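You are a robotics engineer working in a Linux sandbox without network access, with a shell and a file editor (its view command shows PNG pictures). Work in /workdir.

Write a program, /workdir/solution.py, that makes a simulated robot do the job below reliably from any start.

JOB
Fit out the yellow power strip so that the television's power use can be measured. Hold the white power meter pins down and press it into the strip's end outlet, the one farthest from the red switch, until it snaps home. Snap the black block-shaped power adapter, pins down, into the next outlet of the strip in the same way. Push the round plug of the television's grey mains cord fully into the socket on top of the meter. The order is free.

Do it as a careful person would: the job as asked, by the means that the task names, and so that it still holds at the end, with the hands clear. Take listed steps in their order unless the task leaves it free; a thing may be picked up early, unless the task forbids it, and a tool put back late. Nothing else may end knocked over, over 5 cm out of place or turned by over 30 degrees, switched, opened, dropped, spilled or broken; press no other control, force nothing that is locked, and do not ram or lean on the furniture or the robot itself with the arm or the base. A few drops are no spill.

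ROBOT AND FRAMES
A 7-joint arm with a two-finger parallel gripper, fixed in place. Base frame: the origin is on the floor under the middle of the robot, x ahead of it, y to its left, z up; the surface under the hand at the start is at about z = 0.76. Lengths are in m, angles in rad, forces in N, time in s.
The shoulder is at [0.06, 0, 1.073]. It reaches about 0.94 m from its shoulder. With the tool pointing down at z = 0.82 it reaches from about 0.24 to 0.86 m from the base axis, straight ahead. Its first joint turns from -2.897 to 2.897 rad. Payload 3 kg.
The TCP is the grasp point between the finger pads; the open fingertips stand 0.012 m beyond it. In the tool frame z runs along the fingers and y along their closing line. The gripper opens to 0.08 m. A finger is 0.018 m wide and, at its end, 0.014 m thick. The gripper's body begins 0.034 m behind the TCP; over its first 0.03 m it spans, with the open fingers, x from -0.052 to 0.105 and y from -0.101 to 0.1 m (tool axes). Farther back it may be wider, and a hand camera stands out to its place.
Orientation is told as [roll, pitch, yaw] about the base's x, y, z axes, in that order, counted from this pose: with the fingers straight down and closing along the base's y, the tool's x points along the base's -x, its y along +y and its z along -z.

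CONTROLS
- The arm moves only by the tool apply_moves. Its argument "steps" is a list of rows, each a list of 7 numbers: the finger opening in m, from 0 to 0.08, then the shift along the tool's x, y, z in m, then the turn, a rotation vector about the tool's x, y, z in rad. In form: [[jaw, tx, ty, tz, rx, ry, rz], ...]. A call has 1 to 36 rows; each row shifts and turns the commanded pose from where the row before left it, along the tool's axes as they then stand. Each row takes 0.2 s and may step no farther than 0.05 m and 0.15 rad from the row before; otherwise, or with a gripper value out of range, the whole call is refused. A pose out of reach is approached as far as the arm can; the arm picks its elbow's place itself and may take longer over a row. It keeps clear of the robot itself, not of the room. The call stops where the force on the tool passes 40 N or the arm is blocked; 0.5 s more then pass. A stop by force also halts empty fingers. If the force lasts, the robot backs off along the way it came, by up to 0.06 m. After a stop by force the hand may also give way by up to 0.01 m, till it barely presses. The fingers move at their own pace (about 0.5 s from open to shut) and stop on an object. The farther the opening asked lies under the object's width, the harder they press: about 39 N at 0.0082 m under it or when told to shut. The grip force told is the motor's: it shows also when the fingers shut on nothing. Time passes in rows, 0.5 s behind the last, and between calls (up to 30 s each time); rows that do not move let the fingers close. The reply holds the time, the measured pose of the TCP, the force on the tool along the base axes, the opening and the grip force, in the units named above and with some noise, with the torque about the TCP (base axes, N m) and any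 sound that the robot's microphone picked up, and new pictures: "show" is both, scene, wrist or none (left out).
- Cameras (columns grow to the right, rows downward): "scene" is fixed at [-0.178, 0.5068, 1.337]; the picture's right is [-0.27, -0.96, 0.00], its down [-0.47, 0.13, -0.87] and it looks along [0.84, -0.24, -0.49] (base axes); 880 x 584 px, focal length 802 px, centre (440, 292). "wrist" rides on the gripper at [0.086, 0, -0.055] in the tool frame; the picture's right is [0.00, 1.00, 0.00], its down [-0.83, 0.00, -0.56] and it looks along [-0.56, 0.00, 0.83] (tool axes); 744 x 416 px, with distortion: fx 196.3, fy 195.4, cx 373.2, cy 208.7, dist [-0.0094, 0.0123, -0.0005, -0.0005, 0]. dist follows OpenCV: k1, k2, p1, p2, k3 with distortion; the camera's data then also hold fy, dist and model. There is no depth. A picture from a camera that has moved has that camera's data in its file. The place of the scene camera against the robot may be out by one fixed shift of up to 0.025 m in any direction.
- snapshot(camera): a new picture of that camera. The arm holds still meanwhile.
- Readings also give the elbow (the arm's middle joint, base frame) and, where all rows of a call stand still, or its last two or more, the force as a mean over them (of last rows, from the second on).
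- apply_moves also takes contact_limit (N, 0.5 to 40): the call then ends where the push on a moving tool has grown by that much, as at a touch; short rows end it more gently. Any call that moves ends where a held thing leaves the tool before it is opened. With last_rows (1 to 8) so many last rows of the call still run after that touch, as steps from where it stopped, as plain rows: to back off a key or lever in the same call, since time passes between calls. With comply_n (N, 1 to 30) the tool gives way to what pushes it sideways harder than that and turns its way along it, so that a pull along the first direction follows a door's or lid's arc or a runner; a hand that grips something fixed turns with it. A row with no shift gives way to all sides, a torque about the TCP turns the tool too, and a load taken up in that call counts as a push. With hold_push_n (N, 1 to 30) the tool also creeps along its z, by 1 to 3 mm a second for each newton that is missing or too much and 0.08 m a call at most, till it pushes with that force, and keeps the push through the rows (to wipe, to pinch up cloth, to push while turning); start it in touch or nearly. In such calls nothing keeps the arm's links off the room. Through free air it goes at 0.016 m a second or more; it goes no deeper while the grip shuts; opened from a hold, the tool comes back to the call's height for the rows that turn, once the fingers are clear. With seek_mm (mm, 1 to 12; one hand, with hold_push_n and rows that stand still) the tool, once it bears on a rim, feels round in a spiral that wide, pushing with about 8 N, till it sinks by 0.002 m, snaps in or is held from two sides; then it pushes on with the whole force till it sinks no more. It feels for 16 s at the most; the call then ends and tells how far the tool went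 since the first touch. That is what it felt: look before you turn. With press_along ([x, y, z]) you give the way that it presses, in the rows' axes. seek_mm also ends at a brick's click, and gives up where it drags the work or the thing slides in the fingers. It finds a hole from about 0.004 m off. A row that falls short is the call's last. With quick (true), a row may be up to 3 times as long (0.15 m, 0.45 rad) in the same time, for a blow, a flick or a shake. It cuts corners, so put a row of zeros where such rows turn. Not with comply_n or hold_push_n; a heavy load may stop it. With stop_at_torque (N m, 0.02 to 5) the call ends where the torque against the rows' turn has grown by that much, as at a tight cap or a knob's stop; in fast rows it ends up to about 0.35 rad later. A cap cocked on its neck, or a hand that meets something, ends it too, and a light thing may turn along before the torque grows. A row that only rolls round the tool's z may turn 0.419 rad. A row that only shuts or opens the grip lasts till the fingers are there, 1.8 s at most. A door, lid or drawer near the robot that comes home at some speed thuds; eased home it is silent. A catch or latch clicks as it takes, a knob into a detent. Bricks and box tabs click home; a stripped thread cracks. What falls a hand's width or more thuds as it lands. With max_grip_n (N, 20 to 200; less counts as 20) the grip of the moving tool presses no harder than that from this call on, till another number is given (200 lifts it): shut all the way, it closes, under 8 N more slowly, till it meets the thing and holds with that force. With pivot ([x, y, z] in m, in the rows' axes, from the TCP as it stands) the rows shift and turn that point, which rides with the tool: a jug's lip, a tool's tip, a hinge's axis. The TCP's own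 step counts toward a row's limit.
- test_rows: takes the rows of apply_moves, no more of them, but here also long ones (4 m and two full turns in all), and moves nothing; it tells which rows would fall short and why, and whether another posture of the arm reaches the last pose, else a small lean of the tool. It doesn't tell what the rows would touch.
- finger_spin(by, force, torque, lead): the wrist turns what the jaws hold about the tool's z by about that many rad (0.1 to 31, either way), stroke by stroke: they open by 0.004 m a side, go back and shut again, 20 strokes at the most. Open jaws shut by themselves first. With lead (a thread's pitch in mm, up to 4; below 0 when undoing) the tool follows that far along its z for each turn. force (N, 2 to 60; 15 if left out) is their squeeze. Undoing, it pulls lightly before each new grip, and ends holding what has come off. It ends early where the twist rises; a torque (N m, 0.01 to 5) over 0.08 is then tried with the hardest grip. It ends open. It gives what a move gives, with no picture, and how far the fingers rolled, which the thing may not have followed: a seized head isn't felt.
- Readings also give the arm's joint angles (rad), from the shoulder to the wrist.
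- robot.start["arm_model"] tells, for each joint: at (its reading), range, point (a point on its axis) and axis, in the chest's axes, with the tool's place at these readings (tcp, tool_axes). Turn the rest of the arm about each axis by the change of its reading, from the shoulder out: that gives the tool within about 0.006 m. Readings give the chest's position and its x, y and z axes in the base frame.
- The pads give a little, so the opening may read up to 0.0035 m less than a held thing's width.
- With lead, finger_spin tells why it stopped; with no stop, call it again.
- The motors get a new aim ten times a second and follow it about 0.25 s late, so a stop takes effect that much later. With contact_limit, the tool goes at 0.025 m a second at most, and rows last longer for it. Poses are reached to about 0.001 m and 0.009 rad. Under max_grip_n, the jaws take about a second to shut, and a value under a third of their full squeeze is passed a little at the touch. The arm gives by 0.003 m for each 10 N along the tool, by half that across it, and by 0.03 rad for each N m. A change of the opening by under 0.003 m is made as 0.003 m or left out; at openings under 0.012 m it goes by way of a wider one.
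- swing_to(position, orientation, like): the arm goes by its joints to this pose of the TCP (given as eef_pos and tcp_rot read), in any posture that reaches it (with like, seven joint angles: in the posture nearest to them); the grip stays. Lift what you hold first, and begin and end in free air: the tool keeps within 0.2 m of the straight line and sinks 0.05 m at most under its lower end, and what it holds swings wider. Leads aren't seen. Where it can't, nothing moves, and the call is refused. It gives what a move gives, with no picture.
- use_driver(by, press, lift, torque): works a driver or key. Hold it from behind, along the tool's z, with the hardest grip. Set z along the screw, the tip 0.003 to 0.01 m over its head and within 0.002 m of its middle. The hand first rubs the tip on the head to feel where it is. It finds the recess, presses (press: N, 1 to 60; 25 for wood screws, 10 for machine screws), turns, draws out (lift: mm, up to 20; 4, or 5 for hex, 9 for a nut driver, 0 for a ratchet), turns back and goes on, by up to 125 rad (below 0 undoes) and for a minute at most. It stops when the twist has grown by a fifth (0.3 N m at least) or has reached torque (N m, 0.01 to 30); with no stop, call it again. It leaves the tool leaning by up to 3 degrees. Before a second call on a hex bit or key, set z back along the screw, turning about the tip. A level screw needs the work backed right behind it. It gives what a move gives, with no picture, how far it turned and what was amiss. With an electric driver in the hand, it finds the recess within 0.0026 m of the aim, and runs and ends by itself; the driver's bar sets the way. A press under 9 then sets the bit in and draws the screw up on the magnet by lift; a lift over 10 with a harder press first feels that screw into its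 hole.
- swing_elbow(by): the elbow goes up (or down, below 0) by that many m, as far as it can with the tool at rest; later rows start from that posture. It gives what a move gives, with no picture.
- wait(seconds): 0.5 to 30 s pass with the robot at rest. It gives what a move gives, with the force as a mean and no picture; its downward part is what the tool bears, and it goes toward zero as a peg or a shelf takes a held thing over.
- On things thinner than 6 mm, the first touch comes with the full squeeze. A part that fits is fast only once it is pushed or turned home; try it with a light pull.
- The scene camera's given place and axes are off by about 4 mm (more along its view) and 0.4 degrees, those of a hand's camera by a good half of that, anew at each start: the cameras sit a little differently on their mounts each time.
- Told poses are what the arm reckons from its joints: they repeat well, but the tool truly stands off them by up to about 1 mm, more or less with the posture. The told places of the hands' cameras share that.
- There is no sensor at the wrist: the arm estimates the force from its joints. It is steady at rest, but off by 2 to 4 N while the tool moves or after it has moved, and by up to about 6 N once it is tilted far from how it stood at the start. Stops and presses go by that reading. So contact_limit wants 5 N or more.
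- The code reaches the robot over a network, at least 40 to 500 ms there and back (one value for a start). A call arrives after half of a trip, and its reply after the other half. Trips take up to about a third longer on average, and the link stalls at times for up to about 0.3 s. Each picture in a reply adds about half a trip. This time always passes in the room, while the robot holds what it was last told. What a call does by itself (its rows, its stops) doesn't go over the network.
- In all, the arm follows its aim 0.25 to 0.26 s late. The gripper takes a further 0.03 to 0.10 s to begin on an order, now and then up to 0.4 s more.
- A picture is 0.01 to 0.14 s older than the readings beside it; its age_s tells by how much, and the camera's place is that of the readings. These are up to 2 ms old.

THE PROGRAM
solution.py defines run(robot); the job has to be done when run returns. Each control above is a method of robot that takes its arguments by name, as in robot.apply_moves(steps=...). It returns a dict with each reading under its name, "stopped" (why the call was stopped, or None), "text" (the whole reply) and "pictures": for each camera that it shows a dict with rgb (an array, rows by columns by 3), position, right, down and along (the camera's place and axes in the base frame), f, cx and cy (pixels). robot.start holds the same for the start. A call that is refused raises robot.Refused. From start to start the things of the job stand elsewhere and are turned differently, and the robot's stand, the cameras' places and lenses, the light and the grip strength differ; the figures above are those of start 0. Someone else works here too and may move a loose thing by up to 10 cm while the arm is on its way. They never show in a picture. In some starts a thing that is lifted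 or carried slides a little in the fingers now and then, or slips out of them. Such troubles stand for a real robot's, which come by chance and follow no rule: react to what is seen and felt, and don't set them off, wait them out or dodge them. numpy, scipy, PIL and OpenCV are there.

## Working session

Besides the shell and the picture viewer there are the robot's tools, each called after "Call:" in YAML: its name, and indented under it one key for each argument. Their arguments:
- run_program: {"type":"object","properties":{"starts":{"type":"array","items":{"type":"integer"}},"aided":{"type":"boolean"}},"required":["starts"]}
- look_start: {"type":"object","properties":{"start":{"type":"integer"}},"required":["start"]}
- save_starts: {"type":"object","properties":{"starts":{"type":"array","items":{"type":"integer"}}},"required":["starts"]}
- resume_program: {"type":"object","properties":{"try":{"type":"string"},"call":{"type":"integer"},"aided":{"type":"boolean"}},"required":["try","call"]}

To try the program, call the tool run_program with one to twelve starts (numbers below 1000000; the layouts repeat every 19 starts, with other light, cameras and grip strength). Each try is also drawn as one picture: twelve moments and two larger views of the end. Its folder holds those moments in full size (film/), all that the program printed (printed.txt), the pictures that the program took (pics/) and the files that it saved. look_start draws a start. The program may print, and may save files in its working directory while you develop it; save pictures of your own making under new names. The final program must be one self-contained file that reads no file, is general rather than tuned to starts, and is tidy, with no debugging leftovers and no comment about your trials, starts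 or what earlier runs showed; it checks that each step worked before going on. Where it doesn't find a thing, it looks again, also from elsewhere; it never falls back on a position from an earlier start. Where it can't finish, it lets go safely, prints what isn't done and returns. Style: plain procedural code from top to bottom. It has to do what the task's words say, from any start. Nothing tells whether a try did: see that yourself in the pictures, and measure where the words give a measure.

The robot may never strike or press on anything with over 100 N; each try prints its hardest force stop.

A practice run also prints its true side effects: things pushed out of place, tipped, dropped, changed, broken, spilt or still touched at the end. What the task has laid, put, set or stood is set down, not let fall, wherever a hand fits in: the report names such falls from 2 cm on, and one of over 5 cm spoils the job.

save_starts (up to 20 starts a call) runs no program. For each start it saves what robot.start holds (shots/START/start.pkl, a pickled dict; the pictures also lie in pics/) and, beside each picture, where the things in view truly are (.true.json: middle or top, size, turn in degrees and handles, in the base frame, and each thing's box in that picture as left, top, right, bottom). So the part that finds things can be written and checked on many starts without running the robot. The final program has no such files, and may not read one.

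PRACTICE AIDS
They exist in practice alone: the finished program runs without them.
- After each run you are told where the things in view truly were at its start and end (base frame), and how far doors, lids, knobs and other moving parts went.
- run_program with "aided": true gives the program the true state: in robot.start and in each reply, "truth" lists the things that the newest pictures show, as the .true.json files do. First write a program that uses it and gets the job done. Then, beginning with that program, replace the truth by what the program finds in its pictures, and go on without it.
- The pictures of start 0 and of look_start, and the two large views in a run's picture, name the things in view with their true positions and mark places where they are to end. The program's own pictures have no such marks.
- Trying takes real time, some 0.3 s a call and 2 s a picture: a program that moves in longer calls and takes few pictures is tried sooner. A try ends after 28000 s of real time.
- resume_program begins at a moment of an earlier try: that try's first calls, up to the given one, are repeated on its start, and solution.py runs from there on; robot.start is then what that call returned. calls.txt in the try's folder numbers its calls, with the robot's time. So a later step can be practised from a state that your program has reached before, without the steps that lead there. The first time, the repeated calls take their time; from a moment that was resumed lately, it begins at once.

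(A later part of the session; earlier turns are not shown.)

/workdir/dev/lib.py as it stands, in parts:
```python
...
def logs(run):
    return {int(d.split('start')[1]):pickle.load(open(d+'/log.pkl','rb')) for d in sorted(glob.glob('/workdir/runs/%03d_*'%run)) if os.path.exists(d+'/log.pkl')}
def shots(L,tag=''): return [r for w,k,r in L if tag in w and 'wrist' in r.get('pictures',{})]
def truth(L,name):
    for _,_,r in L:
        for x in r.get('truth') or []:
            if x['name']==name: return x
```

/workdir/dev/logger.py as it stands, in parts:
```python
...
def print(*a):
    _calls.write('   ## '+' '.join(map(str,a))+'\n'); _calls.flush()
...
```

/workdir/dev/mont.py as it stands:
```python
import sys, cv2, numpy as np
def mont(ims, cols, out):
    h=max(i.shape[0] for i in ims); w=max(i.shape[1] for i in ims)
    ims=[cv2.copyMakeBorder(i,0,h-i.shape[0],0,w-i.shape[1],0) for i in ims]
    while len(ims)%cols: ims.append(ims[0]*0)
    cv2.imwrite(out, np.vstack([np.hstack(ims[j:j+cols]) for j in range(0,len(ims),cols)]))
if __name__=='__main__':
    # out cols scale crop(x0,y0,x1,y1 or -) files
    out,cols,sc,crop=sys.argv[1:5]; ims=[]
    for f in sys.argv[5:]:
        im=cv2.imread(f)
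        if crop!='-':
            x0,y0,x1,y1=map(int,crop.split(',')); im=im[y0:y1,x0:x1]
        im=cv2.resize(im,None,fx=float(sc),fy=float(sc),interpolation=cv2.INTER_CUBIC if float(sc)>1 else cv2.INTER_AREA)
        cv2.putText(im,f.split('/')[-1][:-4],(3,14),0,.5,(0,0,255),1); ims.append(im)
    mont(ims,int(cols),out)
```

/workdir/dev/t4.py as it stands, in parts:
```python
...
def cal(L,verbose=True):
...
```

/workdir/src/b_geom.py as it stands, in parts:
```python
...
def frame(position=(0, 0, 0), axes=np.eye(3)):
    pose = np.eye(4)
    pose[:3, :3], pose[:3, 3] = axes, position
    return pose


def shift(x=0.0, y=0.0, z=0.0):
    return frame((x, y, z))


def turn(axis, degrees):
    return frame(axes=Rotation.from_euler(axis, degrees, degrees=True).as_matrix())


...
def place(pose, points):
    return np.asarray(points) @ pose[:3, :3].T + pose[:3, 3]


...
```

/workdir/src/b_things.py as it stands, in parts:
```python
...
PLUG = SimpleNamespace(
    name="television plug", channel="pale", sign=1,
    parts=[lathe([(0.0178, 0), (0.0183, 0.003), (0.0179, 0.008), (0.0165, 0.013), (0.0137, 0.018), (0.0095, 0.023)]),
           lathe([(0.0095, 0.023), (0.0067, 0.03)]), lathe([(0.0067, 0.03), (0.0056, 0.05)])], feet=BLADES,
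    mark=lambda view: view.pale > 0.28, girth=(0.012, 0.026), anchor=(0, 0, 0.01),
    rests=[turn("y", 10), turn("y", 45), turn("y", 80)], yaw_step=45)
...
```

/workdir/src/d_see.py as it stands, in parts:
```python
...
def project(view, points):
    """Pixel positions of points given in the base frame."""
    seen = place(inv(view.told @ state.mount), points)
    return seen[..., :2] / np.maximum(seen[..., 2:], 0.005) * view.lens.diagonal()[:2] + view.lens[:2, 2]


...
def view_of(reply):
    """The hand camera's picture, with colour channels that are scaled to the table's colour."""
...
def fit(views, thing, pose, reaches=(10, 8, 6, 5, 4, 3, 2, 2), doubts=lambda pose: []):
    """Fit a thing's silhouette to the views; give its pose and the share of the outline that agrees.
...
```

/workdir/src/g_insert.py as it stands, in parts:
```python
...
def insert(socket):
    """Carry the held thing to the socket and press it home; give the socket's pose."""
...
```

```bash
cd /workdir; cat src/f_grasp.py src/g_insert.py src/h_main.py dev/d3.py dev/logger.py
```

```text
# ---------------------------------------------------------------- grasping

def bounds(thing):
    points = np.vstack(thing.parts)
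    return points.min(axis=0), points.max(axis=0)


def hand_points(opening):
    """Points that fill the fingers, and points that fill the lower parts of the hand, in the tool's frame."""
    finger = np.array([(x, opening / 2 + y + max(0, -0.4 * z), z) for x in (-0.01, 0, 0.01)
                       for y in (0, 0.007, 0.014) for z in np.linspace(-0.03, 0.012, 7)])
    return np.vstack([finger, finger * [1, -1, 1]]), BODY


def crowding(points, thing, margin=0.004):
    """How many of these points may lie in something; infinite if one lies in the table or a known thing.

    A point counts as free where some view shows the bare table behind it. The given thing is left out.
    """
    if points[:, 2].min() < state.table + margin:
        return np.inf
    points = points[points[:, 2] < state.table + 0.11]
    free = np.zeros(len(points), bool)
    for other in (STRIP, ADAPTER, METER, PLUG):
        if other.name in state.places:
            local, (low, high) = place(inv(state.places[other.name]), points), bounds(other)
            inside = np.all((local > low - margin) & (local < high + margin), axis=1)
            if other is thing:
                free |= inside
            elif other is not PLUG and inside.any():
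                return np.inf
    for view in state.views if len(points) else []:
        pixels = project(view, points)[:, None]
        free |= sample(view.table * view.clear, pixels)[:, 0] > 0
        free |= (sample(view.yellow, pixels)[:, 0] > 0.4) & (points[:, 2] > state.table + 0.04)
    return np.sum(~free)


def hand_crowding(tool, opening, thing):
    """The crowding of the open hand as it is lowered to this pose."""
    fingers, body = (place(tool, points) for points in hand_points(opening))
    return crowding(np.vstack([body, fingers, fingers + [0, 0, 0.02], fingers + [0, 0, 0.04]]), thing)


def can_reach(tool, rise=0.06):
    return posture(tool) is not None and posture(shift(z=rise) @ tool) is not None


def grip(tool, width, cost=0):
    """A way to hold a thing: the tool's pose in the thing's frame, the width between the pads, and a cost."""
    return SimpleNamespace(tool=tool, width=width, opening=min(width + 0.026, OPEN), cost=cost)


def pressing_grips(thing):
    """The grips in which a thing can be pressed into a socket."""
    if thing is ADAPTER:
        return [grip(tool_at((0, -0.002, 0.027), yaw, lean), width, cost + 2 * abs(lean)) for lean in (0, -20, 20)
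                for yaw, width, cost in ((90, 0.048, 0), (-90, 0.048, 30), (0, 0.064, 60), (180, 0.064, 60))]
    if thing is METER:
        return [grip(tool_at((-0.004, 0, 0.026), yaw, lean), 0.06, cost + 2 * abs(lean)) for lean in (0, -15, 15)
                for yaw, cost in ((180, 0), (0, 100))]
    return [grip(tool_at((0, 0, 0.042), yaw, lean), 0.012, 1.5 * abs(lean - state.best_lean))
            for yaw in range(0, 360, 10) for lean in (0, 10, 20, 30, 40)]


def turning_grips(thing):
    """Grips from all round the adapter or the meter that keep off its pins and keys."""
    low, high = bounds(thing)
    middle, inner, grips = (low + high) / 2, (high - low) / 2 - 0.014, []
    for axis, width in ((0, 0.048), (1, 0.064)) if thing is ADAPTER else ((1, 0.06), (2, 0.04)):
        for angle in np.radians(np.arange(0, 360, 11.25)):
            back = np.roll([0, np.cos(angle), np.sin(angle)], axis)
            point = middle + np.clip(0.08 * back, -inner, inner)
            if axis == 2:
                point[0] = low[0] + 0.009
            for across in (np.eye(3)[axis], -np.eye(3)[axis]) if axis < 2 or back[0] < 0.01 else ():
                grips.append(grip(frame(point, np.transpose([np.cross(back, across), across, -back])), width))
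    return grips


def grip_cost(thing, pose, way):
    """How awkward it is to hold the thing in this way where it has this pose."""
    tool = pose @ way.tool
    lean = tilt_of(tool @ DOWN)
    if lean > 62:
        return np.inf
    return way.cost + hand_crowding(tool, way.opening, thing) + lean ** 2 / 40 + 150 * abs(tool[2, 1])


def usable_grips(thing, pose, grips):
    """Those of the grips, with their costs, that the hand can take where the thing lies; the best first."""
    costs = [grip_cost(thing, pose, way) for way in grips]
    for index in np.argsort(costs):
        if np.isfinite(costs[index]) and can_reach(pose @ grips[index].tool):
            yield grips[index], costs[index]


def check_unmoved(thing, pose):
    seen, share = fit([look()], thing, pose, (8, 6, 4, 3, 2), lambda other: step_between(pose, other)[2:] / [0.001, 0.03, 0.03, 0.05])
    print("unmoved", round(share, 2), np.round(step_between(pose, seen) * 1000))
    if share < 0.4 or norm(place(seen, thing.anchor) - place(pose, thing.anchor)) > 0.006:
        raise Trouble(f"the {thing.name} is no longer where it was")


def take(thing, pose, way):
    """Grasp a thing where it lies."""
    tool = pose @ way.tool
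    print("take", thing.name, "yaw", np.round(lean_and_yaw(tool)[1]), "lean", round(tilt_of(tool @ DOWN)), "theta", round(tilt_of(way.tool @ DOWN)), "crowd", hand_crowding(tool, way.opening, thing))
    state.jaw = way.opening
    travel(shift(z=0.07) @ tool)
    check_unmoved(thing, pose)
    if not move(tool, within=0.0012, contact_limit=12):
        raise Trouble(f"the hand met something on its way to the {thing.name}")
    check_unmoved(thing, pose)
    set_jaw(SHUT)
    state.load = SimpleNamespace(thing=thing, held=inv(way.tool), way=way, taken=pose)
    check_held()


def check_held():
    if abs(state.reply["opening"] - state.load.way.width + 0.0015) > 0.0045:
        raise Trouble(f"the {state.load.thing.name} is not between the fingers")


def carry(pose, **options):
    """Move the hand so that the thing in it gets to this pose."""
    arrived = move(pose @ inv(state.load.held), **{"stride": 0.03, "twist": 0.1, **options})
    check_held()
    if not arrived:
        raise Trouble(f"the {state.load.thing.name} could not be carried on")


def transport(pose):
    """Carry the held thing to a pose, lifting it no higher on the way than it takes to clear things."""
    load, tool = state.load, pose @ inv(state.load.held)
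    base = max(hand()[2, 3], tool[2, 3]) - state.table
    way = way_between(raised(hand(), base), raised(tool, base), 0.015, 0.1)
    shape = np.vstack([lattice(*bounds(load.thing)), *load.thing.feet])
    points = np.vstack([place(step @ load.held, shape) for step in way])
    least = max(0, state.table + 0.03 - points[:, 2].min())
    rise = min(least + np.arange(0, 0.1, 0.01),
               key=lambda rise: crowding(points + [0, 0, rise], load.thing, 0.005) + 1000 * rise)
    print("transport rise", round(rise, 3), [crowding(points + [0, 0, least + r], load.thing, 0.005) for r in np.arange(0, 0.1, 0.02)])
    for stop in (raised(hand(), base + rise), raised(tool, base + rise), tool):
        if gap(hand(), stop)[0] > 0.004 or gap(hand(), stop)[1] > 2:
            carry(stop @ load.held)


def measure_held(view):
    """Find how the thing sits in the fingers, which may have changed."""
    load, before = state.load, state.load.held
    grip_point = inv(before)[:3, 3]
    across = inv(before)[:3, 1]

    def doubts(pose):
        held = inv(view.tool) @ pose
        roll = 0.05 if load.thing is PLUG else 0.01
        return [place(held, grip_point)[1] / 0.0004, *((held[:3, :3] @ across)[[0, 2]] / roll)]

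    pose, share = fit([view], load.thing, view.tool @ before, (12, 8, 6, 4, 3, 2, 2), doubts)
    if share < 0.8:
        starts = [shift(x, 0, z) @ turn("y", angle) @ before for x in (-0.006, 0.006) for z in (-0.003, 0.008)
                  for angle in (-30, -12, 12, 30)]
        pose, share = max([(pose, share + 0.05)] + [fit([view], load.thing, view.tool @ start, doubts=doubts)
                                                    for start in starts], key=lambda entry: entry[1])
    load.held = inv(view.tool) @ pose
    print("held", round(share, 2), np.round(step_between(inv(before), inv(load.held)) * [1e3, 1e3, 1e3, 57.3, 57.3, 57.3], 1))
    if share < 0.45:
        raise Trouble(f"the {load.thing.name} cannot be made out in the fingers")


def let_go():
    """Open the fingers and lift the hand clear."""
    state.load, opening = None, state.load.way.opening if state.load else state.jaw
    set_jaw(opening)
    move(shift(z=0.08) @ hand(), within=0.01)


def free_spot(thing, near, room=0.09):
    """A place on the bare table, in easy reach and close to the given point, with room round it."""
    grain = 0.005
    points = grid(shift(near[0], near[1], state.table + 0.01), 0.4, grain)
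    local, (low, high) = place(inv(state.places[thing.name]), points), bounds(thing)
    free = np.all((local > low - 0.025) & (local < high + 0.025), axis=2)
    for view in state.views:
        free |= sample(view.table * view.clear, project(view, points)) > 0
    space = cv2.distanceTransform(cv2.medianBlur(free.astype(np.uint8), 3), cv2.DIST_L2, 5) * grain
    cost = (norm(points[..., :2] - near[:2], axis=2) + 6 * np.maximum(room - space, 0)
            + 3 * np.maximum(abs(norm(points[..., :2], axis=2) - 0.6) - 0.1, 0))
    return points.reshape(-1, 3)[cost.argmin()]


def resting(thing, spot, attitude):
    """The pose of a thing that rests on the table at this spot."""
    pose = frame(spot) @ attitude @ inv(frame(thing.anchor))
    return shift(z=-lowest(thing, pose)) @ pose


def set_down(pose):
    """Lower the held thing onto the table at this pose."""
    transport(shift(z=0.015) @ pose)
    move(shift(z=-0.008) @ pose @ inv(state.load.held), stride=0.003, contact_limit=5)


def turn_over(thing, pose, socket):
    """Set a thing that lies awkwardly down again, a step nearer to standing on its pins."""
    spot = free_spot(thing, place(pose, thing.anchor))
    outward = np.r_[spot[:2] / norm(spot[:2]), 0]
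    if thing is ADAPTER:
        stages = [(0, np.eye(4)), (1, turn("x", 90)), (1, turn("y", 90)), (1, turn("y", -90)), (2, turn("x", 180))]
    else:
        stages = [(0, turn("y", -14)), (1, turn("y", 90)), (2, turn("x", 90)), (2, turn("x", -90)), (2, turn("x", 180))]
    options = []
    for way, cost in usable_grips(thing, pose, turning_grips(thing)):
        for steps_left, attitude in stages:
            for yaw in range(0, 360, 30):
                goal = resting(thing, spot, turn("z", yaw) @ attitude)
                next_side = goal[:3, 2] if steps_left == 1 else -goal[:3, 0]
                facing = -goal[:3, 0] @ socket[:3, 0] if steps_left == 0 else next_side @ outward
                spin = abs(wrap(lean_and_yaw(goal @ way.tool)[1] - lean_and_yaw(pose @ way.tool)[1]))
                options.append((cost + grip_cost(thing, goal, way) + 400 * steps_left + 50 * facing + spin / 5, way, goal))
    for cost, way, goal in sorted(options, key=lambda option: option[0]):
        if np.isfinite(cost) and can_reach(goal @ way.tool):
            print("turn over", round(cost), round(tilt_of(pose)), "->", round(tilt_of(goal)), np.round(spot, 3), "lean", round(tilt_of(goal @ way.tool @ DOWN)))
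            take(thing, pose, way)
            set_down(goal)
            let_go()
            state.places[thing.name] = goal
            return
    raise Trouble(f"there is no way to take hold of the {thing.name}")


# ---------------------------------------------------------------- plugging in

def height_over(socket):
    """How far the held thing's face stands over the socket's plate."""
    return (inv(socket) @ hand() @ state.load.held)[2, 3]


def downward():
    """The direction of the held thing's pins, in the tool's axes."""
    return -state.load.held[:3, 2]


def lower(distance, limit):
    """Go along the pins until the push has grown by the limit."""
    count = int(distance / 0.002) + 1
    send([np.r_[downward() * distance / count, 0, 0, 0]] * count, contact_limit=limit)


def ease_off():
    """Take the push off the held thing without drawing it out."""
    for _ in range(4):
        rest(1)
        push = -np.dot(state.reply["force"], hand()[:3, :3] @ downward())
        if push < 7:
            return
        send([np.r_[-downward() * push * 0.0003, 0, 0, 0]])


def press_home(socket):
    """Push on a thing whose pins are in the slots; tell whether it snapped."""
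    state.sounds = ""
    for limit in (31, 35, 38):
        lower(height_over(socket) + 0.016, limit)
        rest(2)
        print("press", limit, state.sounds, round(height_over(socket) * 1000, 1), state.reply["force"])
        ease_off()
        check_held()
        if "snap" in state.sounds:
            return True
    return False


def feel_in(socket):
    """Lower the held thing onto the socket and feel for the slots; tell whether the pins went in."""
    carry(socket @ shift(z=PIN_LENGTH + 0.004), within=0.0006, stride=0.01)
    print("aim", np.round(step_between(socket, hand() @ state.load.held) * [1e3, 1e3, 1e3, 57.3, 57.3, 57.3], 1))
    lower(0.011, 6)
    print("touch", round(height_over(socket) * 1000, 1), state.reply["stopped"])
    if height_over(socket) > PIN_LENGTH - 0.004:
        rest(3, hold_push_n=12, seek_mm=4, press_along=downward().tolist())
        print("seek", np.round(step_between(socket, hand() @ state.load.held) * [1e3, 1e3, 1e3, 57.3, 57.3, 57.3], 1), state.reply["stopped"])
    check_held()
    return height_over(socket) < PIN_LENGTH - 0.004


def take_aim(socket):
    """From a place with a view of both, measure the held thing and the socket again; give the socket."""
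    load = state.load
    over = socket @ shift(z=PIN_LENGTH + 0.012)
    if load.thing is ADAPTER:
        stand, marks = over, [inv(NEXT_OUTLET) @ outlet for outlet in (END_OUTLET, LAST_OUTLET)]
    elif load.thing is METER:
        side = np.sign((inv(socket) @ load.taken)[1, 3])
        stand, marks = over @ shift(0.01, 0.08 * side), [np.eye(4)]
    else:
        toward_camera = (over @ inv(load.held))[:3, 0] * [1, 1, 0]
        stand, marks = frame(-0.05 * toward_camera / norm(toward_camera)) @ over, [np.eye(4)]
    transport(stand)
    view = look()
    measure_held(view)
    seen = measure_sockets([view], socket, marks)
    if seen is None:
        raise Trouble("the socket is no longer where it was")
    print("socket", np.round(step_between(socket, seen) * [1e3, 1e3, 1e3, 57.3, 57.3, 57.3], 1))
    return seen


def insert(socket):
    """Carry the held thing to the socket and press it home; give the socket's pose."""
    for _ in range(3):
        socket = take_aim(socket)
        over = socket @ shift(z=PIN_LENGTH + 0.012)
        carry(over)
        if feel_in(socket):
            press_home(socket)
            return socket
        ease_off()
        carry(over)
    raise Trouble(f"the pins of the {state.load.thing.name} do not find the slots")


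# ---------------------------------------------------------------- the job

def put_back():
    """After a mishap, set whatever is still in the fingers down where it was taken and lift the hand clear."""
    load = state.load
    try:
        if load is not None and gap(hand() @ load.held, load.taken)[0] > 0.015:
            check_held()
            ease_off()
            set_down(load.taken)
    except Trouble:
        if load is not None and state.reply["opening"] > load.way.width / 2:
            move(shift(z=-0.2) @ hand(), stride=0.005, contact_limit=5)
    let_go()


def socket_for(thing):
    """Find the socket that the thing belongs in."""
    if thing is not PLUG:
        strip = inspect(STRIP, state.places[STRIP.name])
        state.places[STRIP.name] = strip = find(STRIP) if strip is None else strip
        return strip @ (END_OUTLET if thing is METER else NEXT_OUTLET)
    meter = state.places[METER.name]
    return shift(*meter[:2, 3], state.table + PLATE_HEIGHT) @ turn("z", heading(meter[:3, 0])) @ METER_SOCKET


def is_home(pose, socket):
    offset = step_between(socket, pose)
    print("home?", np.round(offset * [1e3, 1e3, 1e3, 57.3, 57.3, 57.3], 1))
    return norm(offset[:2]) < 0.005 and offset[2] < 0.0016


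def plug_in(thing):
    """Get one thing home, starting afresh after each mishap; tell whether that worked."""
    for _ in range(7):
        try:
            pose = find(thing)
            socket = socket_for(thing)
            if is_home(pose, socket):
                return True
            way = next((way for way, _ in usable_grips(thing, pose, pressing_grips(thing))
                        if thing is PLUG or can_reach(socket @ way.tool)), None)
            if way is None:
                turn_over(thing, pose, socket)
                continue
            take(thing, pose, way)
            socket = insert_plug(socket) if thing is PLUG else insert(socket)
            let_go()
            state.places[thing.name] = socket
            pose = inspect(thing, socket)
            if pose is not None and is_home(pose, socket):
                state.places[thing.name] = pose
                return True
        except Trouble as trouble:
            print(f"Starting afresh: {trouble}.")
            put_back()
    return False


def tag(t):
    w,k,r=state.robot.log[-1]; state.robot.log[-1]=(t,dict(k,held=state.load.held.copy(),mount=state.mount.copy()),r)
def upright(position,yaw):
    # plug pose standing at position with the tool at this yaw
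    p=frame(position); y=lean_and_yaw(p@inv(state.load.held))[1]
    return p@turn('z',yaw-y)
def insert_plug(socket):
    load=state.load
    carry(shift(z=0.04)@hand()@load.held)
    v=look(); measure_held(v); tag('pins lift')
    az=heading(socket[:3,3]); y=az+np.clip(wrap(lean_and_yaw(hand())[1]-az),-70,70)
    here=(hand()@load.held)[:3,3]
    carry(upright([*here[:2],state.table+0.125],y))
    v=look(); measure_held(v); tag('pins up')
    d=turn('z',y)[:3,0]
    for off in (-0.09,-0.05,0.0):
        carry(upright(socket[:3,3]+d*off+[0,0,0.036],y))
        v=look(); measure_held(v); tag('pins over')
    t=_truth('television plug'); p=hand()@load.held
    print('truth',t,p[:3,3]+p[:3,2]*0.017,tilt_of(p))
    load.held=load.held@turn('z',t['yaw']-heading(p[:3,0]))
    goal=socket@inv(load.held)
    print('goal yaw',lean_and_yaw(goal)[1],can_reach(goal))
    if not can_reach(goal): raise SystemError('unreachable')
    return insert(socket)
def run(robot):
    begin(robot); state.best_lean=20+10*(int(robot.start['eef_pos'][0]*1000)%2)
    find(STRIP)
    for thing in (ADAPTER,METER,PLUG):
        if not plug_in(thing) and thing is METER: break

# ---- development harness
import pickle as _pickle, time as _time, traceback as _tb
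class _Log:
    def __init__(s, robot):
        s.r=robot; s.start=robot.start; s.Refused=robot.Refused; s.log=[('start',{},robot.start)]
    def __getattr__(s,name):
        f=getattr(s.r,name)
        def call(**kw):
            r=f(**kw); who='<'.join(x.name for x in _tb.extract_stack()[-2:-8:-1] if x.name not in('send','rest','run','_run','<module>','<lambda>'))
            s.log.append((who,kw,r))
            if 'eef_pos' in r:
                opts={k:v for k,v in kw.items() if k not in('steps','position','orientation','like','press_along')}
                _calls.write('%d %s %s n%d | t%.0f p%s r%s F%s op%s q%s %s %s\n'%(len(s.log)-1,who,opts,len(kw.get('steps',[])),r['time_s'],r['eef_pos'],np.round(np.degrees(r['tcp_rot']),1),r['force'],r['opening'],np.round(r['joint angles'],2),r['stopped'] or '',r.get('heard','')))
                _calls.flush()
            return r
        return call
def _truth(name):
    for _,_,r in state.robot.log[::-1]:
        for x in r.get('truth') or []:
            if x['name']==name: return x
import builtins as _b
def print(*a):
    _calls.write('   ## '+' '.join(map(str,a))+'\n'); _calls.flush()
_run=run
def run(robot):
    global _calls
    np.set_printoptions(precision=4,suppress=True,linewidth=170)
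    _calls=open('moves.txt','w'); L=_Log(robot)
    try: _run(L)
    except Exception:
        print(_tb.format_exc()); _b.print('CRASH',_tb.format_exc()[-300:])
    finally: _pickle.dump(L.log,open('log.pkl','wb'))
```

```bash
cd /workdir; cat dev/pr.sh dev/wr.py dev/lib.py dev/t4.py; ls runs | tail -30; du -sh runs; df -h /workdir | tail -1
```

```text
#!/bin/bash
# printed lines of a run, compact
for d in /workdir/runs/$1_start${2:-*}; do echo "=== $(basename $d)"; grep -h '##\|left the tool\|stopped in.*passed' $d/moves.txt | sed 's/   ## //; s/  */ /g; s/\[ /[/g; s/^\([0-9]* [a-z_<]*\).*\(stopped.\{40\}\).*/\1 \2/' | grep -v "${3:-^$}" | cut -c1-200; done
# wr.py run start cols scale idx... : wrist pictures by log index
from lib import *
import cv2
L=logs(int(sys.argv[1]))[int(sys.argv[2])]; ims=[]
for i in sys.argv[5:]:
    i=int(i)
    while 'wrist' not in L[i][2].get('pictures',{}): i+=1
    im=cv2.resize(L[i][2]['pictures']['wrist']['rgb'][...,::-1],None,fx=float(sys.argv[4]),fy=float(sys.argv[4]),interpolation=cv2.INTER_AREA); cv2.putText(im,str(i),(3,14),0,.5,(0,0,255)); ims.append(im)
mont(ims,int(sys.argv[3]),'/workdir/v/'+os.environ.get('O','a')+'.png')
import sys, pickle, glob, os, time
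sys.path.insert(0,'/workdir/dev')
from mont import mont
import numpy as np
np.set_printoptions(precision=4, suppress=True, linewidth=170)
def source(): return ''.join(open(f).read() for f in sorted(glob.glob('/workdir/src/*.py')))
def load(run): return pickle.load(open(glob.glob('/workdir/runs/%03d_*/log.pkl'%run)[0],'rb'))
def logs(run):
    return {int(d.split('start')[1]):pickle.load(open(d+'/log.pkl','rb')) for d in sorted(glob.glob('/workdir/runs/%03d_*'%run)) if os.path.exists(d+'/log.pkl')}
def shots(L,tag=''): return [r for w,k,r in L if tag in w and 'wrist' in r.get('pictures',{})]
def truth(L,name):
    for _,_,r in L:
        for x in r.get('truth') or []:
            if x['name']==name: return x
from lib import *
exec(source())
def setup(L):
    class R: start=L[0][2]
    begin(R)
def cal(L,verbose=True):
    setup(L); t=truth(L,'right board outlet'); g=frame(t['centre'])@turn('z',-33)
    obs=[]
    for r in shots(L,'cal')+shots(L,'adapter')+shots(L,'plug')[:0]:
        v=view_of(r)
        for o in (END_OUTLET,NEXT_OUTLET):
            px=find_slots(v,g@o)
            if px is not None: obs.append((v,o,px))
    def res(z):
        state.mount=nudge(z[:6]); S=g@nudge([*z[6:9],0,0,z[9]])
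        return np.concatenate([(project(v,place(S@o,PINS))-px).ravel() for v,o,px in obs])
    o=least_squares(res,np.zeros(10),x_scale=0.01,loss='soft_l1',f_scale=0.3); z=o.x; e=res(z)
    S=g@nudge([*z[6:9],0,0,z[9]]); sd=np.sqrt(np.diag(inv(o.jac.T@o.jac)))*e.std()
    if verbose: print(len(obs),'t',(z[:3]*1e3).round(1),'r',np.degrees(z[3:6]).round(2),S[:3,3],t['centre'],round(heading(S[:3,0]),2),'rms %.2f max %.2f'%(e.std(),abs(e).max()),(sd[[0,1,2,8]]*1e3).round(2))
    return S
def draw(v,pose,thing,half=None,scale=3):
    px=np.vstack([project(v,place(pose,p)) for p in thing.parts]); c=(px.min(0)+px.max(0))/2; h=half or max((px.max(0)-px.min(0)).max()*0.75,20)
    k=150/h; M=np.array([[k,0,150-k*c[0]],[0,k,150-k*c[1]]])
    im=cv2.warpAffine(v.rgb[...,::-1],M,(300,300),flags=cv2.INTER_CUBIC).clip(0,255); im=(255*(im/255)**0.75).astype(np.uint8)
    pts,n=outline(v,pose,thing.parts)
    if len(pts):
        for q in project(v,place(pose,pts))@M[:,:2].T+M[:,2]: cv2.circle(im,(int(round(q[0])),int(round(q[1]))),1,(0,0,255),-1)
    return im
if __name__=='__main__':
    A=logs(13); ims=[]
    for s,L in A.items():
        p=L[0][2]['pictures']['wrist']; print(s,p['f'],p['dist'],p['rgb'].shape)
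        cal(L)
        if s in(0,1):
            v=view_of(shots(L,'survey')[0]); im=v.rgb[...,::-1].astype(np.uint8).copy()
            cv2.drawContours(im,cv2.findContours(v.hidden,cv2.RETR_LIST,1)[0],-1,(0,0,255),1); ims.append(cv2.resize(im[250:,100:420],None,fx=2,fy=2))
    mont(ims,2,'../v/a.png')
002_start0
003_start0
004_start0
005_start0
007_start2
008_start2
009_start2
010_start2
011_start2
012_start0
012_start1
012_start3
013_start0
013_start1
013_start10
013_start17
013_start3
013_start5
014_start2
015_start2
016_start0
016_start1
016_start2
017_start0
017_start1
017_start2
1.3G	runs
/dev/vda        252G  2.7G   79G   4% /
```

View /workdir/start0/pics/000_scene.png

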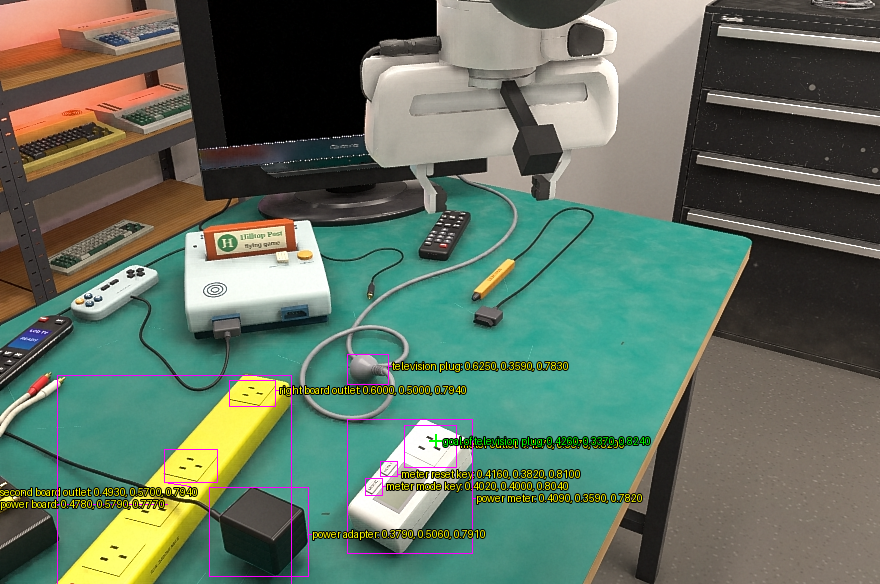

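```bash
cd /workdir; for d in runs/01[4-7]_start*; do echo "== $d"; grep -n -B3 'left the tool' $d/moves.txt | grep -v '##' | sed 's/  */ /g; s/q\[[^]]*\]//' | cut -c1-230; done | head -90
```

```text
== runs/014_start2
37-37 move<take {'contact_limit': 12} n2 | t66 p[0.4508, 0.5071, 0.8027] r[ 0. -0.5 44.9] F[-0.3, 0.3, -0.3] op0.07  
38-38 look<check_unmoved<take {'show': 'wrist'} n1 | t67 p[0.4505, 0.5073, 0.8028] r[ 0. -0.5 45. ] F[0.4, 0.2, -0.7] op0.07  
39-39 set_jaw<take {} n4 | t69 p[0.4507, 0.507, 0.8028] r[ 0. -0.5 45. ] F[-0.7, -0.6, -0.6] op0.0479  
40:40 move<carry<insert {} n28 | t70 p[0.4513, 0.507, 0.9246] r[ 0. -0.1 44.9] F[-0.9, -2.1, 0.2] op0.0  stopped in row 5: the held thing left the tool; the commanded pose is now the measured one 
== runs/015_start2
37-37 move<take {'contact_limit': 12} n2 | t66 p[0.4499, 0.5066, 0.8025] r[ 0.4 -0.7 45.1] F[0.1, -1.4, 1.2] op0.07  
38-38 look<check_unmoved<take {'show': 'wrist'} n1 | t67 p[0.4499, 0.5066, 0.8027] r[ 0.4 -0.7 45.1] F[0.1, -1.4, 1.0] op0.07  
39-39 set_jaw<take {} n4 | t68 p[0.4499, 0.5066, 0.8027] r[ 0.4 -0.7 45.1] F[0.3, -1.4, 1.1] op0.0479  
40:40 move<carry<insert {} n2 | t70 p[0.4501, 0.5073, 0.8577] r[ 0.4 -0.7 45.2] F[-0.3, 0.9, 0.1] op0.0  stopped in row 2: the held thing left the tool; the commanded pose is now the measured one 
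== runs/016_start0
112-90 ease_off<put_down<plug_in {} n1 | t156 p[0.5506, 0.5294, 0.8586] r[ 0.1 0.8 147.3] F[-1.6, -1.3, -1.1] op0.0598  
113-91 move<put_down<plug_in {} n1 | t157 p[0.5508, 0.53, 0.8784] r[ 0.1 0.8 147. ] F[0.9, -2.0, -1.5] op0.0598  
114:92 move<put_down<plug_in {} n8 | t159 p[0.4369, 0.3539, 0.8791] r[ 0. 14.5 129.9] F[-0.1, -0.9, 0.5] op0.0  stopped in row 8: the held thing left the tool; the commanded pose is now the measured one 
== runs/016_start1
48-43 move<carry<insert<plug_in {} n2 | t79 p[0.3787, 0.5053, 0.8585] r[-0.1 0. 44.8] F[0.9, 0.7, -3.0] op0.048  
49-44 look<insert<plug_in {'show': 'wrist'} n1 | t80 p[0.3788, 0.5056, 0.8585] r[-0.1 -0.1 44.8] F[0.9, 0.8, -2.7] op0.048  
51:45 move<carry<insert<plug_in {} n6 | t82 p[0.5199, 0.6125, 0.8592] r[ 0.5 1. 57.4] F[-0.6, 0.1, 0.9] op0.0  stopped in row 6: the held thing left the tool; the commanded pose is now the measured one 
== runs/016_start2
== runs/017_start0
47-41 set_jaw<take<plug_in {} n4 | t75 p[0.3798, 0.5066, 0.8041] r[-0.6 -0.5 44.8] F[1.8, 0.9, 0.8] op0.0479  
49:42 move<carry<transport<take_aim<insert {} n3 | t77 p[0.3799, 0.5069, 0.8918] r[-0.7 -0.6 44.8] F[-1.2, 0.0, 0.9] op0.0  stopped in row 3: the held thing left the tool; the commanded pose is now the measured one 
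--
364-298 set_jaw<take<plug_in {} n4 | t580 p[0.4262, 0.3379, 0.8046] r[ 0.2 -0.2 128.3] F[1.7, -0.2, 1.0] op0.0598  
366:299 move<carry<transport<take_aim<insert {} n4 | t582 p[0.426, 0.3375, 0.9005] r[ 0.1 -0.1 128.3] F[0.0, 0.5, 0.3] op0.0058  stopped in row 4: the held thing left the tool; the commanded pose is now the measured one thud
== runs/017_start1
== runs/017_start2
108-87 set_jaw<take<plug_in {} n4 | t150 p[0.4976, 0.3381, 0.8018] r[ 0.3 14.8 128.5] F[-0.8, 0.6, 0.4] op0.0601  
110:88 move<carry<transport<take_aim<insert {} n3 | t152 p[0.4972, 0.3381, 0.889] r[ 0.1 14.8 128.5] F[-0.6, 0.1, -1.6] op0.0  stopped in row 3: the held thing left the tool; the commanded pose is now the measured one 
--
163-132 set_jaw<take<turn_over<plug_in {} n4 | t233 p[0.4937, 0.3887, 0.8058] r[ -0.1 45.4 135.6] F[-0.7, -0.3, -0.1] op0.0386  
165:133 move<carry<transport<set_down<turn_over {} n6 | t235 p[0.4935, 0.3873, 0.9332] r[ -0.3 44.9 135.2] F[-2.5, 1.6, -2.1] op0.0  stopped in row 5: the held thing left the tool; the commanded pose is now the measured one 
--
212-171 set_jaw<take<turn_over<plug_in {} n4 | t313 p[0.4772, 0.4014, 0.8065] r[ -0.1 45.1 137.6] F[-0.8, 0.9, -2.0] op0.0389  
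214-172 move<carry<transport<set_down<turn_over {} n6 | t314 p[0.4772, 0.4007, 0.9725] r[ -0.1 44.9 137.7] F[-1.9, -0.5, -3.9] op0.0389  
215:173 move<carry<transport<set_down<turn_over {} n21 | t318 p[0.5144, 0.3833, 0.9719] r[ 25.7 -29.6 -149.5] F[0.5, 0.3, -0.3] op0.0  stopped in row 17: the held thing left the tool; the commanded pose is now the measured one thu
--
261-209 set_jaw<take<turn_over<plug_in {} n4 | t383 p[0.6988, 0.4078, 0.8058] r[ 0.1 0.1 13.5] F[0.2, -2.4, 1.4] op0.0389  
263:210 move<carry<transport<set_down<turn_over {} n4 | t384 p[0.6989, 0.4076, 0.8988] r[ 0.2 0.2 13.5] F[-0.5, -0.7, 0.4] op0.0  stopped in row 4: the held thing left the tool; the commanded pose is now the measured one 
```

```bash
cd /workdir; ls runs/017_start2 runs/017_start2/film; cat runs/017_start2/printed.txt | head; sed -n 1,5p runs/017_start2/calls.txt | cut -c1-200; python3 - <<'E'
import sys; sys.path.insert(0,'dev')
from lib import *
L=logs(17)[2]
for i in (87,88,89,132,133,171,172,173,209,210):
    r=L[i][2]; print(i,{k:r[k] for k in ('time_s','opening','grasp_force','force','torque')})
print(L[88][2]['text'])
for run in (3,4,5,7,8,9,10,11,12):
    for s,L in logs(run).items():
        n=0
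        for e in L:
            r=e[-1]
            if isinstance(r,dict) and r.get('stopped') and 'left the tool' in r['stopped']: n+=1
        print(run,s,len(L),n)
E
```

```text
runs/017_start2:
calls.txt
film
film.png
log.pkl
moves.txt
pics
printed.txt
solution.py

runs/017_start2/film:
00_0s.png
01_22s.png
02_48s.png
03_71s.png
04_95s.png
05_127s.png
06_150s.png
07_187s.png
08_235s.png
09_298s.png
10_375s.png
11_449s.png
1 6.0 s swing_to
2 6.8 s apply_moves
3 10.4 s swing_to
4 11.1 s apply_moves
5 11.9 s apply_moves
87 {'time_s': 150.5, 'opening': 0.0601, 'grasp_force': 31.5, 'force': [-0.8, 0.6, 0.4], 'torque': [-0.2, 0.05, -0.16]}
88 {'time_s': 152.0, 'opening': 0.0, 'grasp_force': 19.1, 'force': [-0.6, 0.1, -1.6], 'torque': [-0.02, 0.18, -0.21]}
89 {'time_s': 153.8, 'opening': 0.0799, 'grasp_force': 0.0, 'force': [-0.5, 0.0, -1.5], 'torque': [0.0, 0.2, -0.21]}
132 {'time_s': 233.1, 'opening': 0.0386, 'grasp_force': 31.9, 'force': [-0.7, -0.3, -0.1], 'torque': [-0.02, 0.29, -0.21]}
133 {'time_s': 234.6, 'opening': 0.0, 'grasp_force': 25.0, 'force': [-2.5, 1.6, -2.1], 'torque': [-0.31, 0.19, -0.4]}
171 {'time_s': 312.7, 'opening': 0.0389, 'grasp_force': 32.2, 'force': [-0.8, 0.9, -2.0], 'torque': [-0.09, 0.35, -0.59]}
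172 {'time_s': 314.5, 'opening': 0.0389, 'grasp_force': 32.2, 'force': [-1.9, -0.5, -3.9], 'torque': [0.02, 0.25, -0.48]}
173 {'time_s': 318.4, 'opening': 0.0, 'grasp_force': 25.1, 'force': [0.5, 0.3, -0.3], 'torque': [0.16, 0.28, -0.26]}
209 {'time_s': 382.8, 'opening': 0.0389, 'grasp_force': 32.0, 'force': [0.2, -2.4, 1.4], 'torque': [0.36, 0.17, 0.01]}
210 {'time_s': 384.3, 'opening': 0.0, 'grasp_force': 23.7, 'force': [-0.5, -0.7, 0.4], 'torque': [0.02, 0.03, -0.22]}
time_s: 152.0
eef_pos: [0.4972, 0.3381, 0.889]
tcp_rot: [0.001, 0.258, 2.243]
force: [-0.6, 0.1, -1.6]
torque: [-0.02, 0.18, -0.21]
opening: 0.0
grasp_force: 19.1
joint angles: [0.675, 0.297, 0.03, 2.19, -0.417, 0.71, -1.213]
elbow: [0.192, 0.109, 1.3513]
joints allow a turn about the tool's z of: [4.189, -2.618]
chest position: [-0.0, 0.0, 1.0729]
chest axes: [[1.0, 0.0, 0.0], [0.0, 1.0, 0.0], [0.0, 0.0, 1.0]]
stopped in row 3: the held thing left the tool; the commanded pose is now the measured one
3 0 12 0
4 0 7 0
5 0 20 0
7 2 17 0
8 2 4 0
10 2 20 0
11 2 14 0
12 0 3 0
12 1 3 0
12 3 3 0
```

```bash
cd /workdir; cat dev/e2.py dev/e3.py | cut -c1-220; sed -n 1,52p dev/base0.py | cut -c1-200
```

```text
def run(robot):
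    init(robot)
    o1=np.array(truth('right board outlet')['centre']); o2=np.array(truth('second board outlet')['centre'])
    m=np.array(truth('meter outlet')['centre']); a=np.array(truth('power adapter')['centre']); pl=np.array(truth('television plug')['centre'])
    # side views of adapter and meter from low
    R=tool(45,0)
    go(a+[0,0,0.12]+R[:,0]*0.12,R,tag='a_hi')
    go([*(a+R[:,0]*0.085)[:2],0.80],R,tag='a_side',show='wrist',still=2)
    go([*(a+R[:,0]*0.085)[:2],0.87],R,tag='up')
    go(a+[0,0,0.07],R,tag='a_over',show='wrist',still=2)
    go([a[0],a[1],0.803],R,tag='a_down',show='wrist',still=2)
    still(3,jaw=0.0,tag='a_grip',show='both')
    go([a[0],a[1],0.86],R,tag='a_lift',show='both',still=2)
    R2=tool(57,0)
    go([0.33,0.52,0.98],R2,tag='a_show0')
    go([0.30,0.52,1.0],ry(80)@R2,tag='a_show',show='both',still=2)
    go([0.33,0.52,0.98],R2,tag='a_show0')
    go([o2[0],o2[1],0.86],R2,tag='a_hover',show='both',still=2)
    save()
def run(robot):
    init(robot,0.0)
    p,R=pose(S.r); R=tool(57,0)
    o2=np.array([0.493,0.57,0.794])
    go([o2[0],o2[1],0.843],R,tag='low',still=2)
    p,_=pose(S.r)
    r=go(p+[0,0,-0.015],R,tag='touch',contact_limit=6,step=0.003)
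    print(r['text'])
    r=still(3,tag='seek',hold_push_n=25,seek_mm=5,show='both')
    print(r['text'])
    r=still(5,tag='push',hold_push_n=30,show='both')
    print(r['text'])
    still(4,jaw=0.08,tag='open')
    p,_=pose(S.r)
    go(p+[0,0,0.08],R,tag='up',show='both')
    save()
import numpy as np, cv2, pickle, time
from scipy.spatial.transform import Rotation as Rot
np.set_printoptions(precision=4, suppress=True, linewidth=160)
DOWN = np.diag([-1.0, 1.0, -1.0])
CAM = np.array([0.086,0,-0.055])
LOG=[]
def rz(a): return Rot.from_euler('z',a,degrees=True).as_matrix()
def ry(a): return Rot.from_euler('y',a,degrees=True).as_matrix()
def rx(a): return Rot.from_euler('x',a,degrees=True).as_matrix()
def pose(r): return np.array(r['eef_pos'],float), Rot.from_euler('xyz',r['tcp_rot']).as_matrix()@DOWN
def tool(yaw,pitch=0): return rz(yaw)@ry(pitch)@DOWN
class S: pass
def rows_to(p0,R0,p1,R1,jaw,step=0.045,turn=0.14):
    w=Rot.from_matrix(R0.T@R1).as_rotvec()
    n=int(max(1,np.ceil(np.linalg.norm(p1-p0)/step),np.ceil(np.linalg.norm(w)/turn)))
    rows=[];R=R0
    for i in range(n):
        rows.append([float(jaw)]+[float(v) for v in R.T@(p1-p0)/n]+[float(v) for v in w/n]); R=R@Rot.from_rotvec(w/n).as_matrix()
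    return rows
def note(r,tag):
    S.r=r; LOG.append((tag,r))
    print(tag,'t',r['time_s'],'p',r['eef_pos'],'rot',np.round(np.degrees(r['tcp_rot']),1),'F',r['force'],'T',r['torque'],'op',r['opening'],r['grasp_force'],'stop',r['stopped'])
    return r
def go(p,R=None,jaw=None,tag='',step=0.045,turn=0.14,still=0,**kw):
    p0,R0=pose(S.r)
    if R is None: R=R0
    if jaw is not None: S.jaw=jaw
    rows=rows_to(p0,R0,np.array(p,float),R,S.jaw,step,turn)+[[S.jaw,0,0,0,0,0,0]]*still
    while len(rows)>36:
        S.robot.apply_moves(steps=rows[:36]); rows=rows[36:]
    r=S.robot.apply_moves(steps=rows,**kw)
    note(r,tag); p1,R1=pose(r)
    e=np.linalg.norm(p1-p); a=np.degrees(np.linalg.norm(Rot.from_matrix(R1.T@R).as_rotvec()))
    print('     err mm',(p1-p)*1000,'deg %.2f'%a, 'q',r['joint angles'])
    return r
def still(n,jaw=None,tag='',**kw):
    if jaw is not None: S.jaw=jaw
    return note(S.robot.apply_moves(steps=[[S.jaw,0,0,0,0,0,0]]*n,**kw),tag)
def init(robot,jaw=0.08):
    S.robot=robot; S.r=robot.start; S.jaw=jaw; LOG.append(('start',robot.start))
def truth(name,r=None):
    for tag,r in LOG[::-1]:
        t=r.get('truth')
        if t:
            if isinstance(t,dict): t=t.get('things',t)
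            for x in t:
                if x['name']==name: return x
def save(): pickle.dump(LOG,open('log.pkl','wb'))
def look_at(target,yaw,pitch,dist,off=0,**kw):
    R=tool(yaw,pitch); d=R@ry(off)@np.array([-0.56,0,0.83]); d/=np.linalg.norm(d)
    p=np.array(target)-d*dist-R@CAM
    return go(p,R,**kw)
```

```bash
cd /workdir/dev; cat d1.py | cut -c1-220; cat t6.py | cut -c1-220
```

```text
def snap(tag):
    rest(1,show='wrist'); w,k,r=state.robot.log[-1]; state.robot.log[-1]=(tag,k,r)
def look(tag,pose):
    if posture(pose) is None: print('unreachable',tag); return
    ok=travel(pose); snap(tag); print(tag,ok,np.round(posture(pose),2),np.round(state.reply['joint angles'],2))
def run(robot):
    begin(robot)
    for az in (heading(hand()[:3,3]),38):
        look('survey',tool_at(place(turn('z',az),[0.62,0,1.08]),az+180,-25))
    o1=np.array(_truth('right board outlet')['centre']); o2=np.array(_truth('second board outlet')['centre']); mid=(o1+o2)/2
    look('cal',tool_at(mid+[0,0,0.10],147,0))
    look('cal',tool_at(o1+[0,0,0.08],57,20))
    look('cal',tool_at(mid+[0,0,0.10],-33,0))
    look('cal',tool_at(o2+[0,0,0.08],57,-20))
    a=np.array(_truth('power adapter')['centre'])
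    look('adapter',tool_at(a+[0,0,0.10],-45)); look('adapter',tool_at(a+[0,0,0.10],45))
    a=np.array(_truth('power meter')['centre'])
    look('meter',tool_at(a+[0,0,0.11],38)); look('meter',tool_at(a+[0,0,0.11],128))
    t=_truth('television plug'); a=np.array(t['centre']); a[2]=0.78
    for y in (170,70,-30): look('plug',tool_at(a+[0,0,0.12],y))
    for y in (-20,60):
        R=tool_at([0,0,0],y,33); h=turn('z',y)[:3,0]
        p=np.r_[a[:2],0.803]-h*0.045
        look('low',tool_at(p,y,33))
    travel(raised(hand(),0.2))
from t5 import *
ADAPTER.parts=[block((-.0235,-.0357,0.0005),(.0235,.0277,.0455),.004)]
METER.parts=[block((-.0967,-.03,0.004),(.0287,.03,.043),.004)]
S=cal(A[0],False)
V=[view_of(r) for t,r in load(4)+load(5) if t in('up',)]
for v,o,th in ((V[0],NEXT_OUTLET,ADAPTER),(V[1],END_OUTLET,METER)):
    ob=[(k,find_slots(v,S@k)) for k in (END_OUTLET,shift(-.2514))]
    ob=[(k,p) for k,p in ob if p is not None]
    S1=S
    if ob: S1=S@nudge([*(z:=least_squares(lambda z:np.concatenate([(project(v,place(S@nudge([*z[:2],0,0,0,z[2]])@k,PINS))-p).ravel() for k,p in ob]),[0,0,0]).x)[:2],0,0,0,z[2]]); print('strip',z,len(ob))
    p,s=fit([v],th,S1@o,doubts=lambda p:step_between(S1@o,p)[2:5]/[2e-4,1e-3,1e-3]); print(th.name,s,step_between(S1@o,p)*1e3)
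# cord stub
ims=[]
for r in shots(A[0],'adapter'):
    v=view_of(r); t=truth(A[0],'power adapter')
    p,s=fit([view_of(r) for r in shots(A[0],'adapter')],ADAPTER,frame(t['centre'])@turn('z',-45)@shift(0,.004,-.015))
    for z in(0.03,0.04):
        im=sample(v.rgb[...,::-1].copy(),project(v,grid(p@shift(0,0.02,z),0.0375,0.00025))).clip(0,255).astype(np.uint8)[:300,:300].copy()
        for k in range(-3,4): cv2.line(im,(150+40*k,0),(150+40*k,300),(0,0,255)); cv2.line(im,(0,150+40*k),(300,150+40*k),(0,0,255))
        ims.append(im)
ims.append(ims[0]*0)
# plug
cp=[]
for s,L in A.items():
    cal(L,False); t=truth(L,'television plug'); V=[view_of(r) for r in shots(L,'plug')]
    best=max((fit(V,PLUG,frame(t['centre'])@turn('z',h)@turn('y',t['tilt'])@shift(0,0,-.017)) for h in range(0,360,30)),key=lambda x:x[1])
    if s in (1,3,5,17): V+=[view_of(r) for r in shots(L,'low')][:1 if s==3 else 2]
    cp.append(dict(t=t,mount=state.mount,views=V,pose=best[0]))
def mk(p): return [lathe([(p[0],0),(p[1],.003),(p[2],.008),(p[3],.013),(p[4],.018),(p[5],.023)]),lathe([(p[5],.023),(p[6],.03)]),lathe([(p[6],.03),(p[7],.05)])]
shape_fit(PLUG,mk,[.018,.0185,.018,.0165,.0135,.010,.0065,.0065],cp)
for c in cp:
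    state.mount=c['mount']; print(((place(c['pose'],[0,0,.017])-c['t']['centre'])*1e3).round(1),round(tilt_of(c['pose']),1),c['t']['tilt'],'dir',round(heading(c['pose'][:3,2])))
for c in cp[:2]+cp[4:5]:
    state.mount=c['mount']; ims+=([draw(v,c['pose'],PLUG) for v in c['views']]+[ims[0]*0]*2)[:5]
mont(ims,5,'../v/a.png')
```

```bash
cd /workdir/dev; cat > t8.py <<'E'
from t4 import *
A=logs(13); ims=[]
for s,L in A.items():
    cal(L,False); t=truth(L,'television plug'); V=[view_of(r) for r in shots(L,'plug')]
    best=max((fit(V,PLUG,frame(t['centre'])@turn('z',h)@turn('y',t['tilt'])@shift(0,0,-.017)) for h in range(0,360,30)),key=lambda x:x[1])
    print(s,t['yaw'],t['tilt'],round(best[1],2))
    lows=[view_of(r) for r in shots(L,'low')]
    for v in (lows+lows)[:2]:
        c=project(v,place(best[0],[0,0,0.0])); k=2.2; M=np.array([[k,0,130-k*c[0]],[0,k,100-k*c[1]]])
        im=cv2.warpAffine(v.rgb[...,::-1],M,(260,200),flags=cv2.INTER_CUBIC).clip(0,255); im=(255*(im/255)**0.7).astype(np.uint8); cv2.putText(im,str(s),(3,14),0,.5,(0,0,255)); ims.append(im)
mont(ims,4,'../v/a.png')
E
python3 t8.py
```

```text
0 152.0 66 0.9
1 -72.0 52 0.89
10 -153.0 0 0.91
17 -91.0 42 0.87
3 108.0 0 0.77
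5 168.0 14 0.8
```

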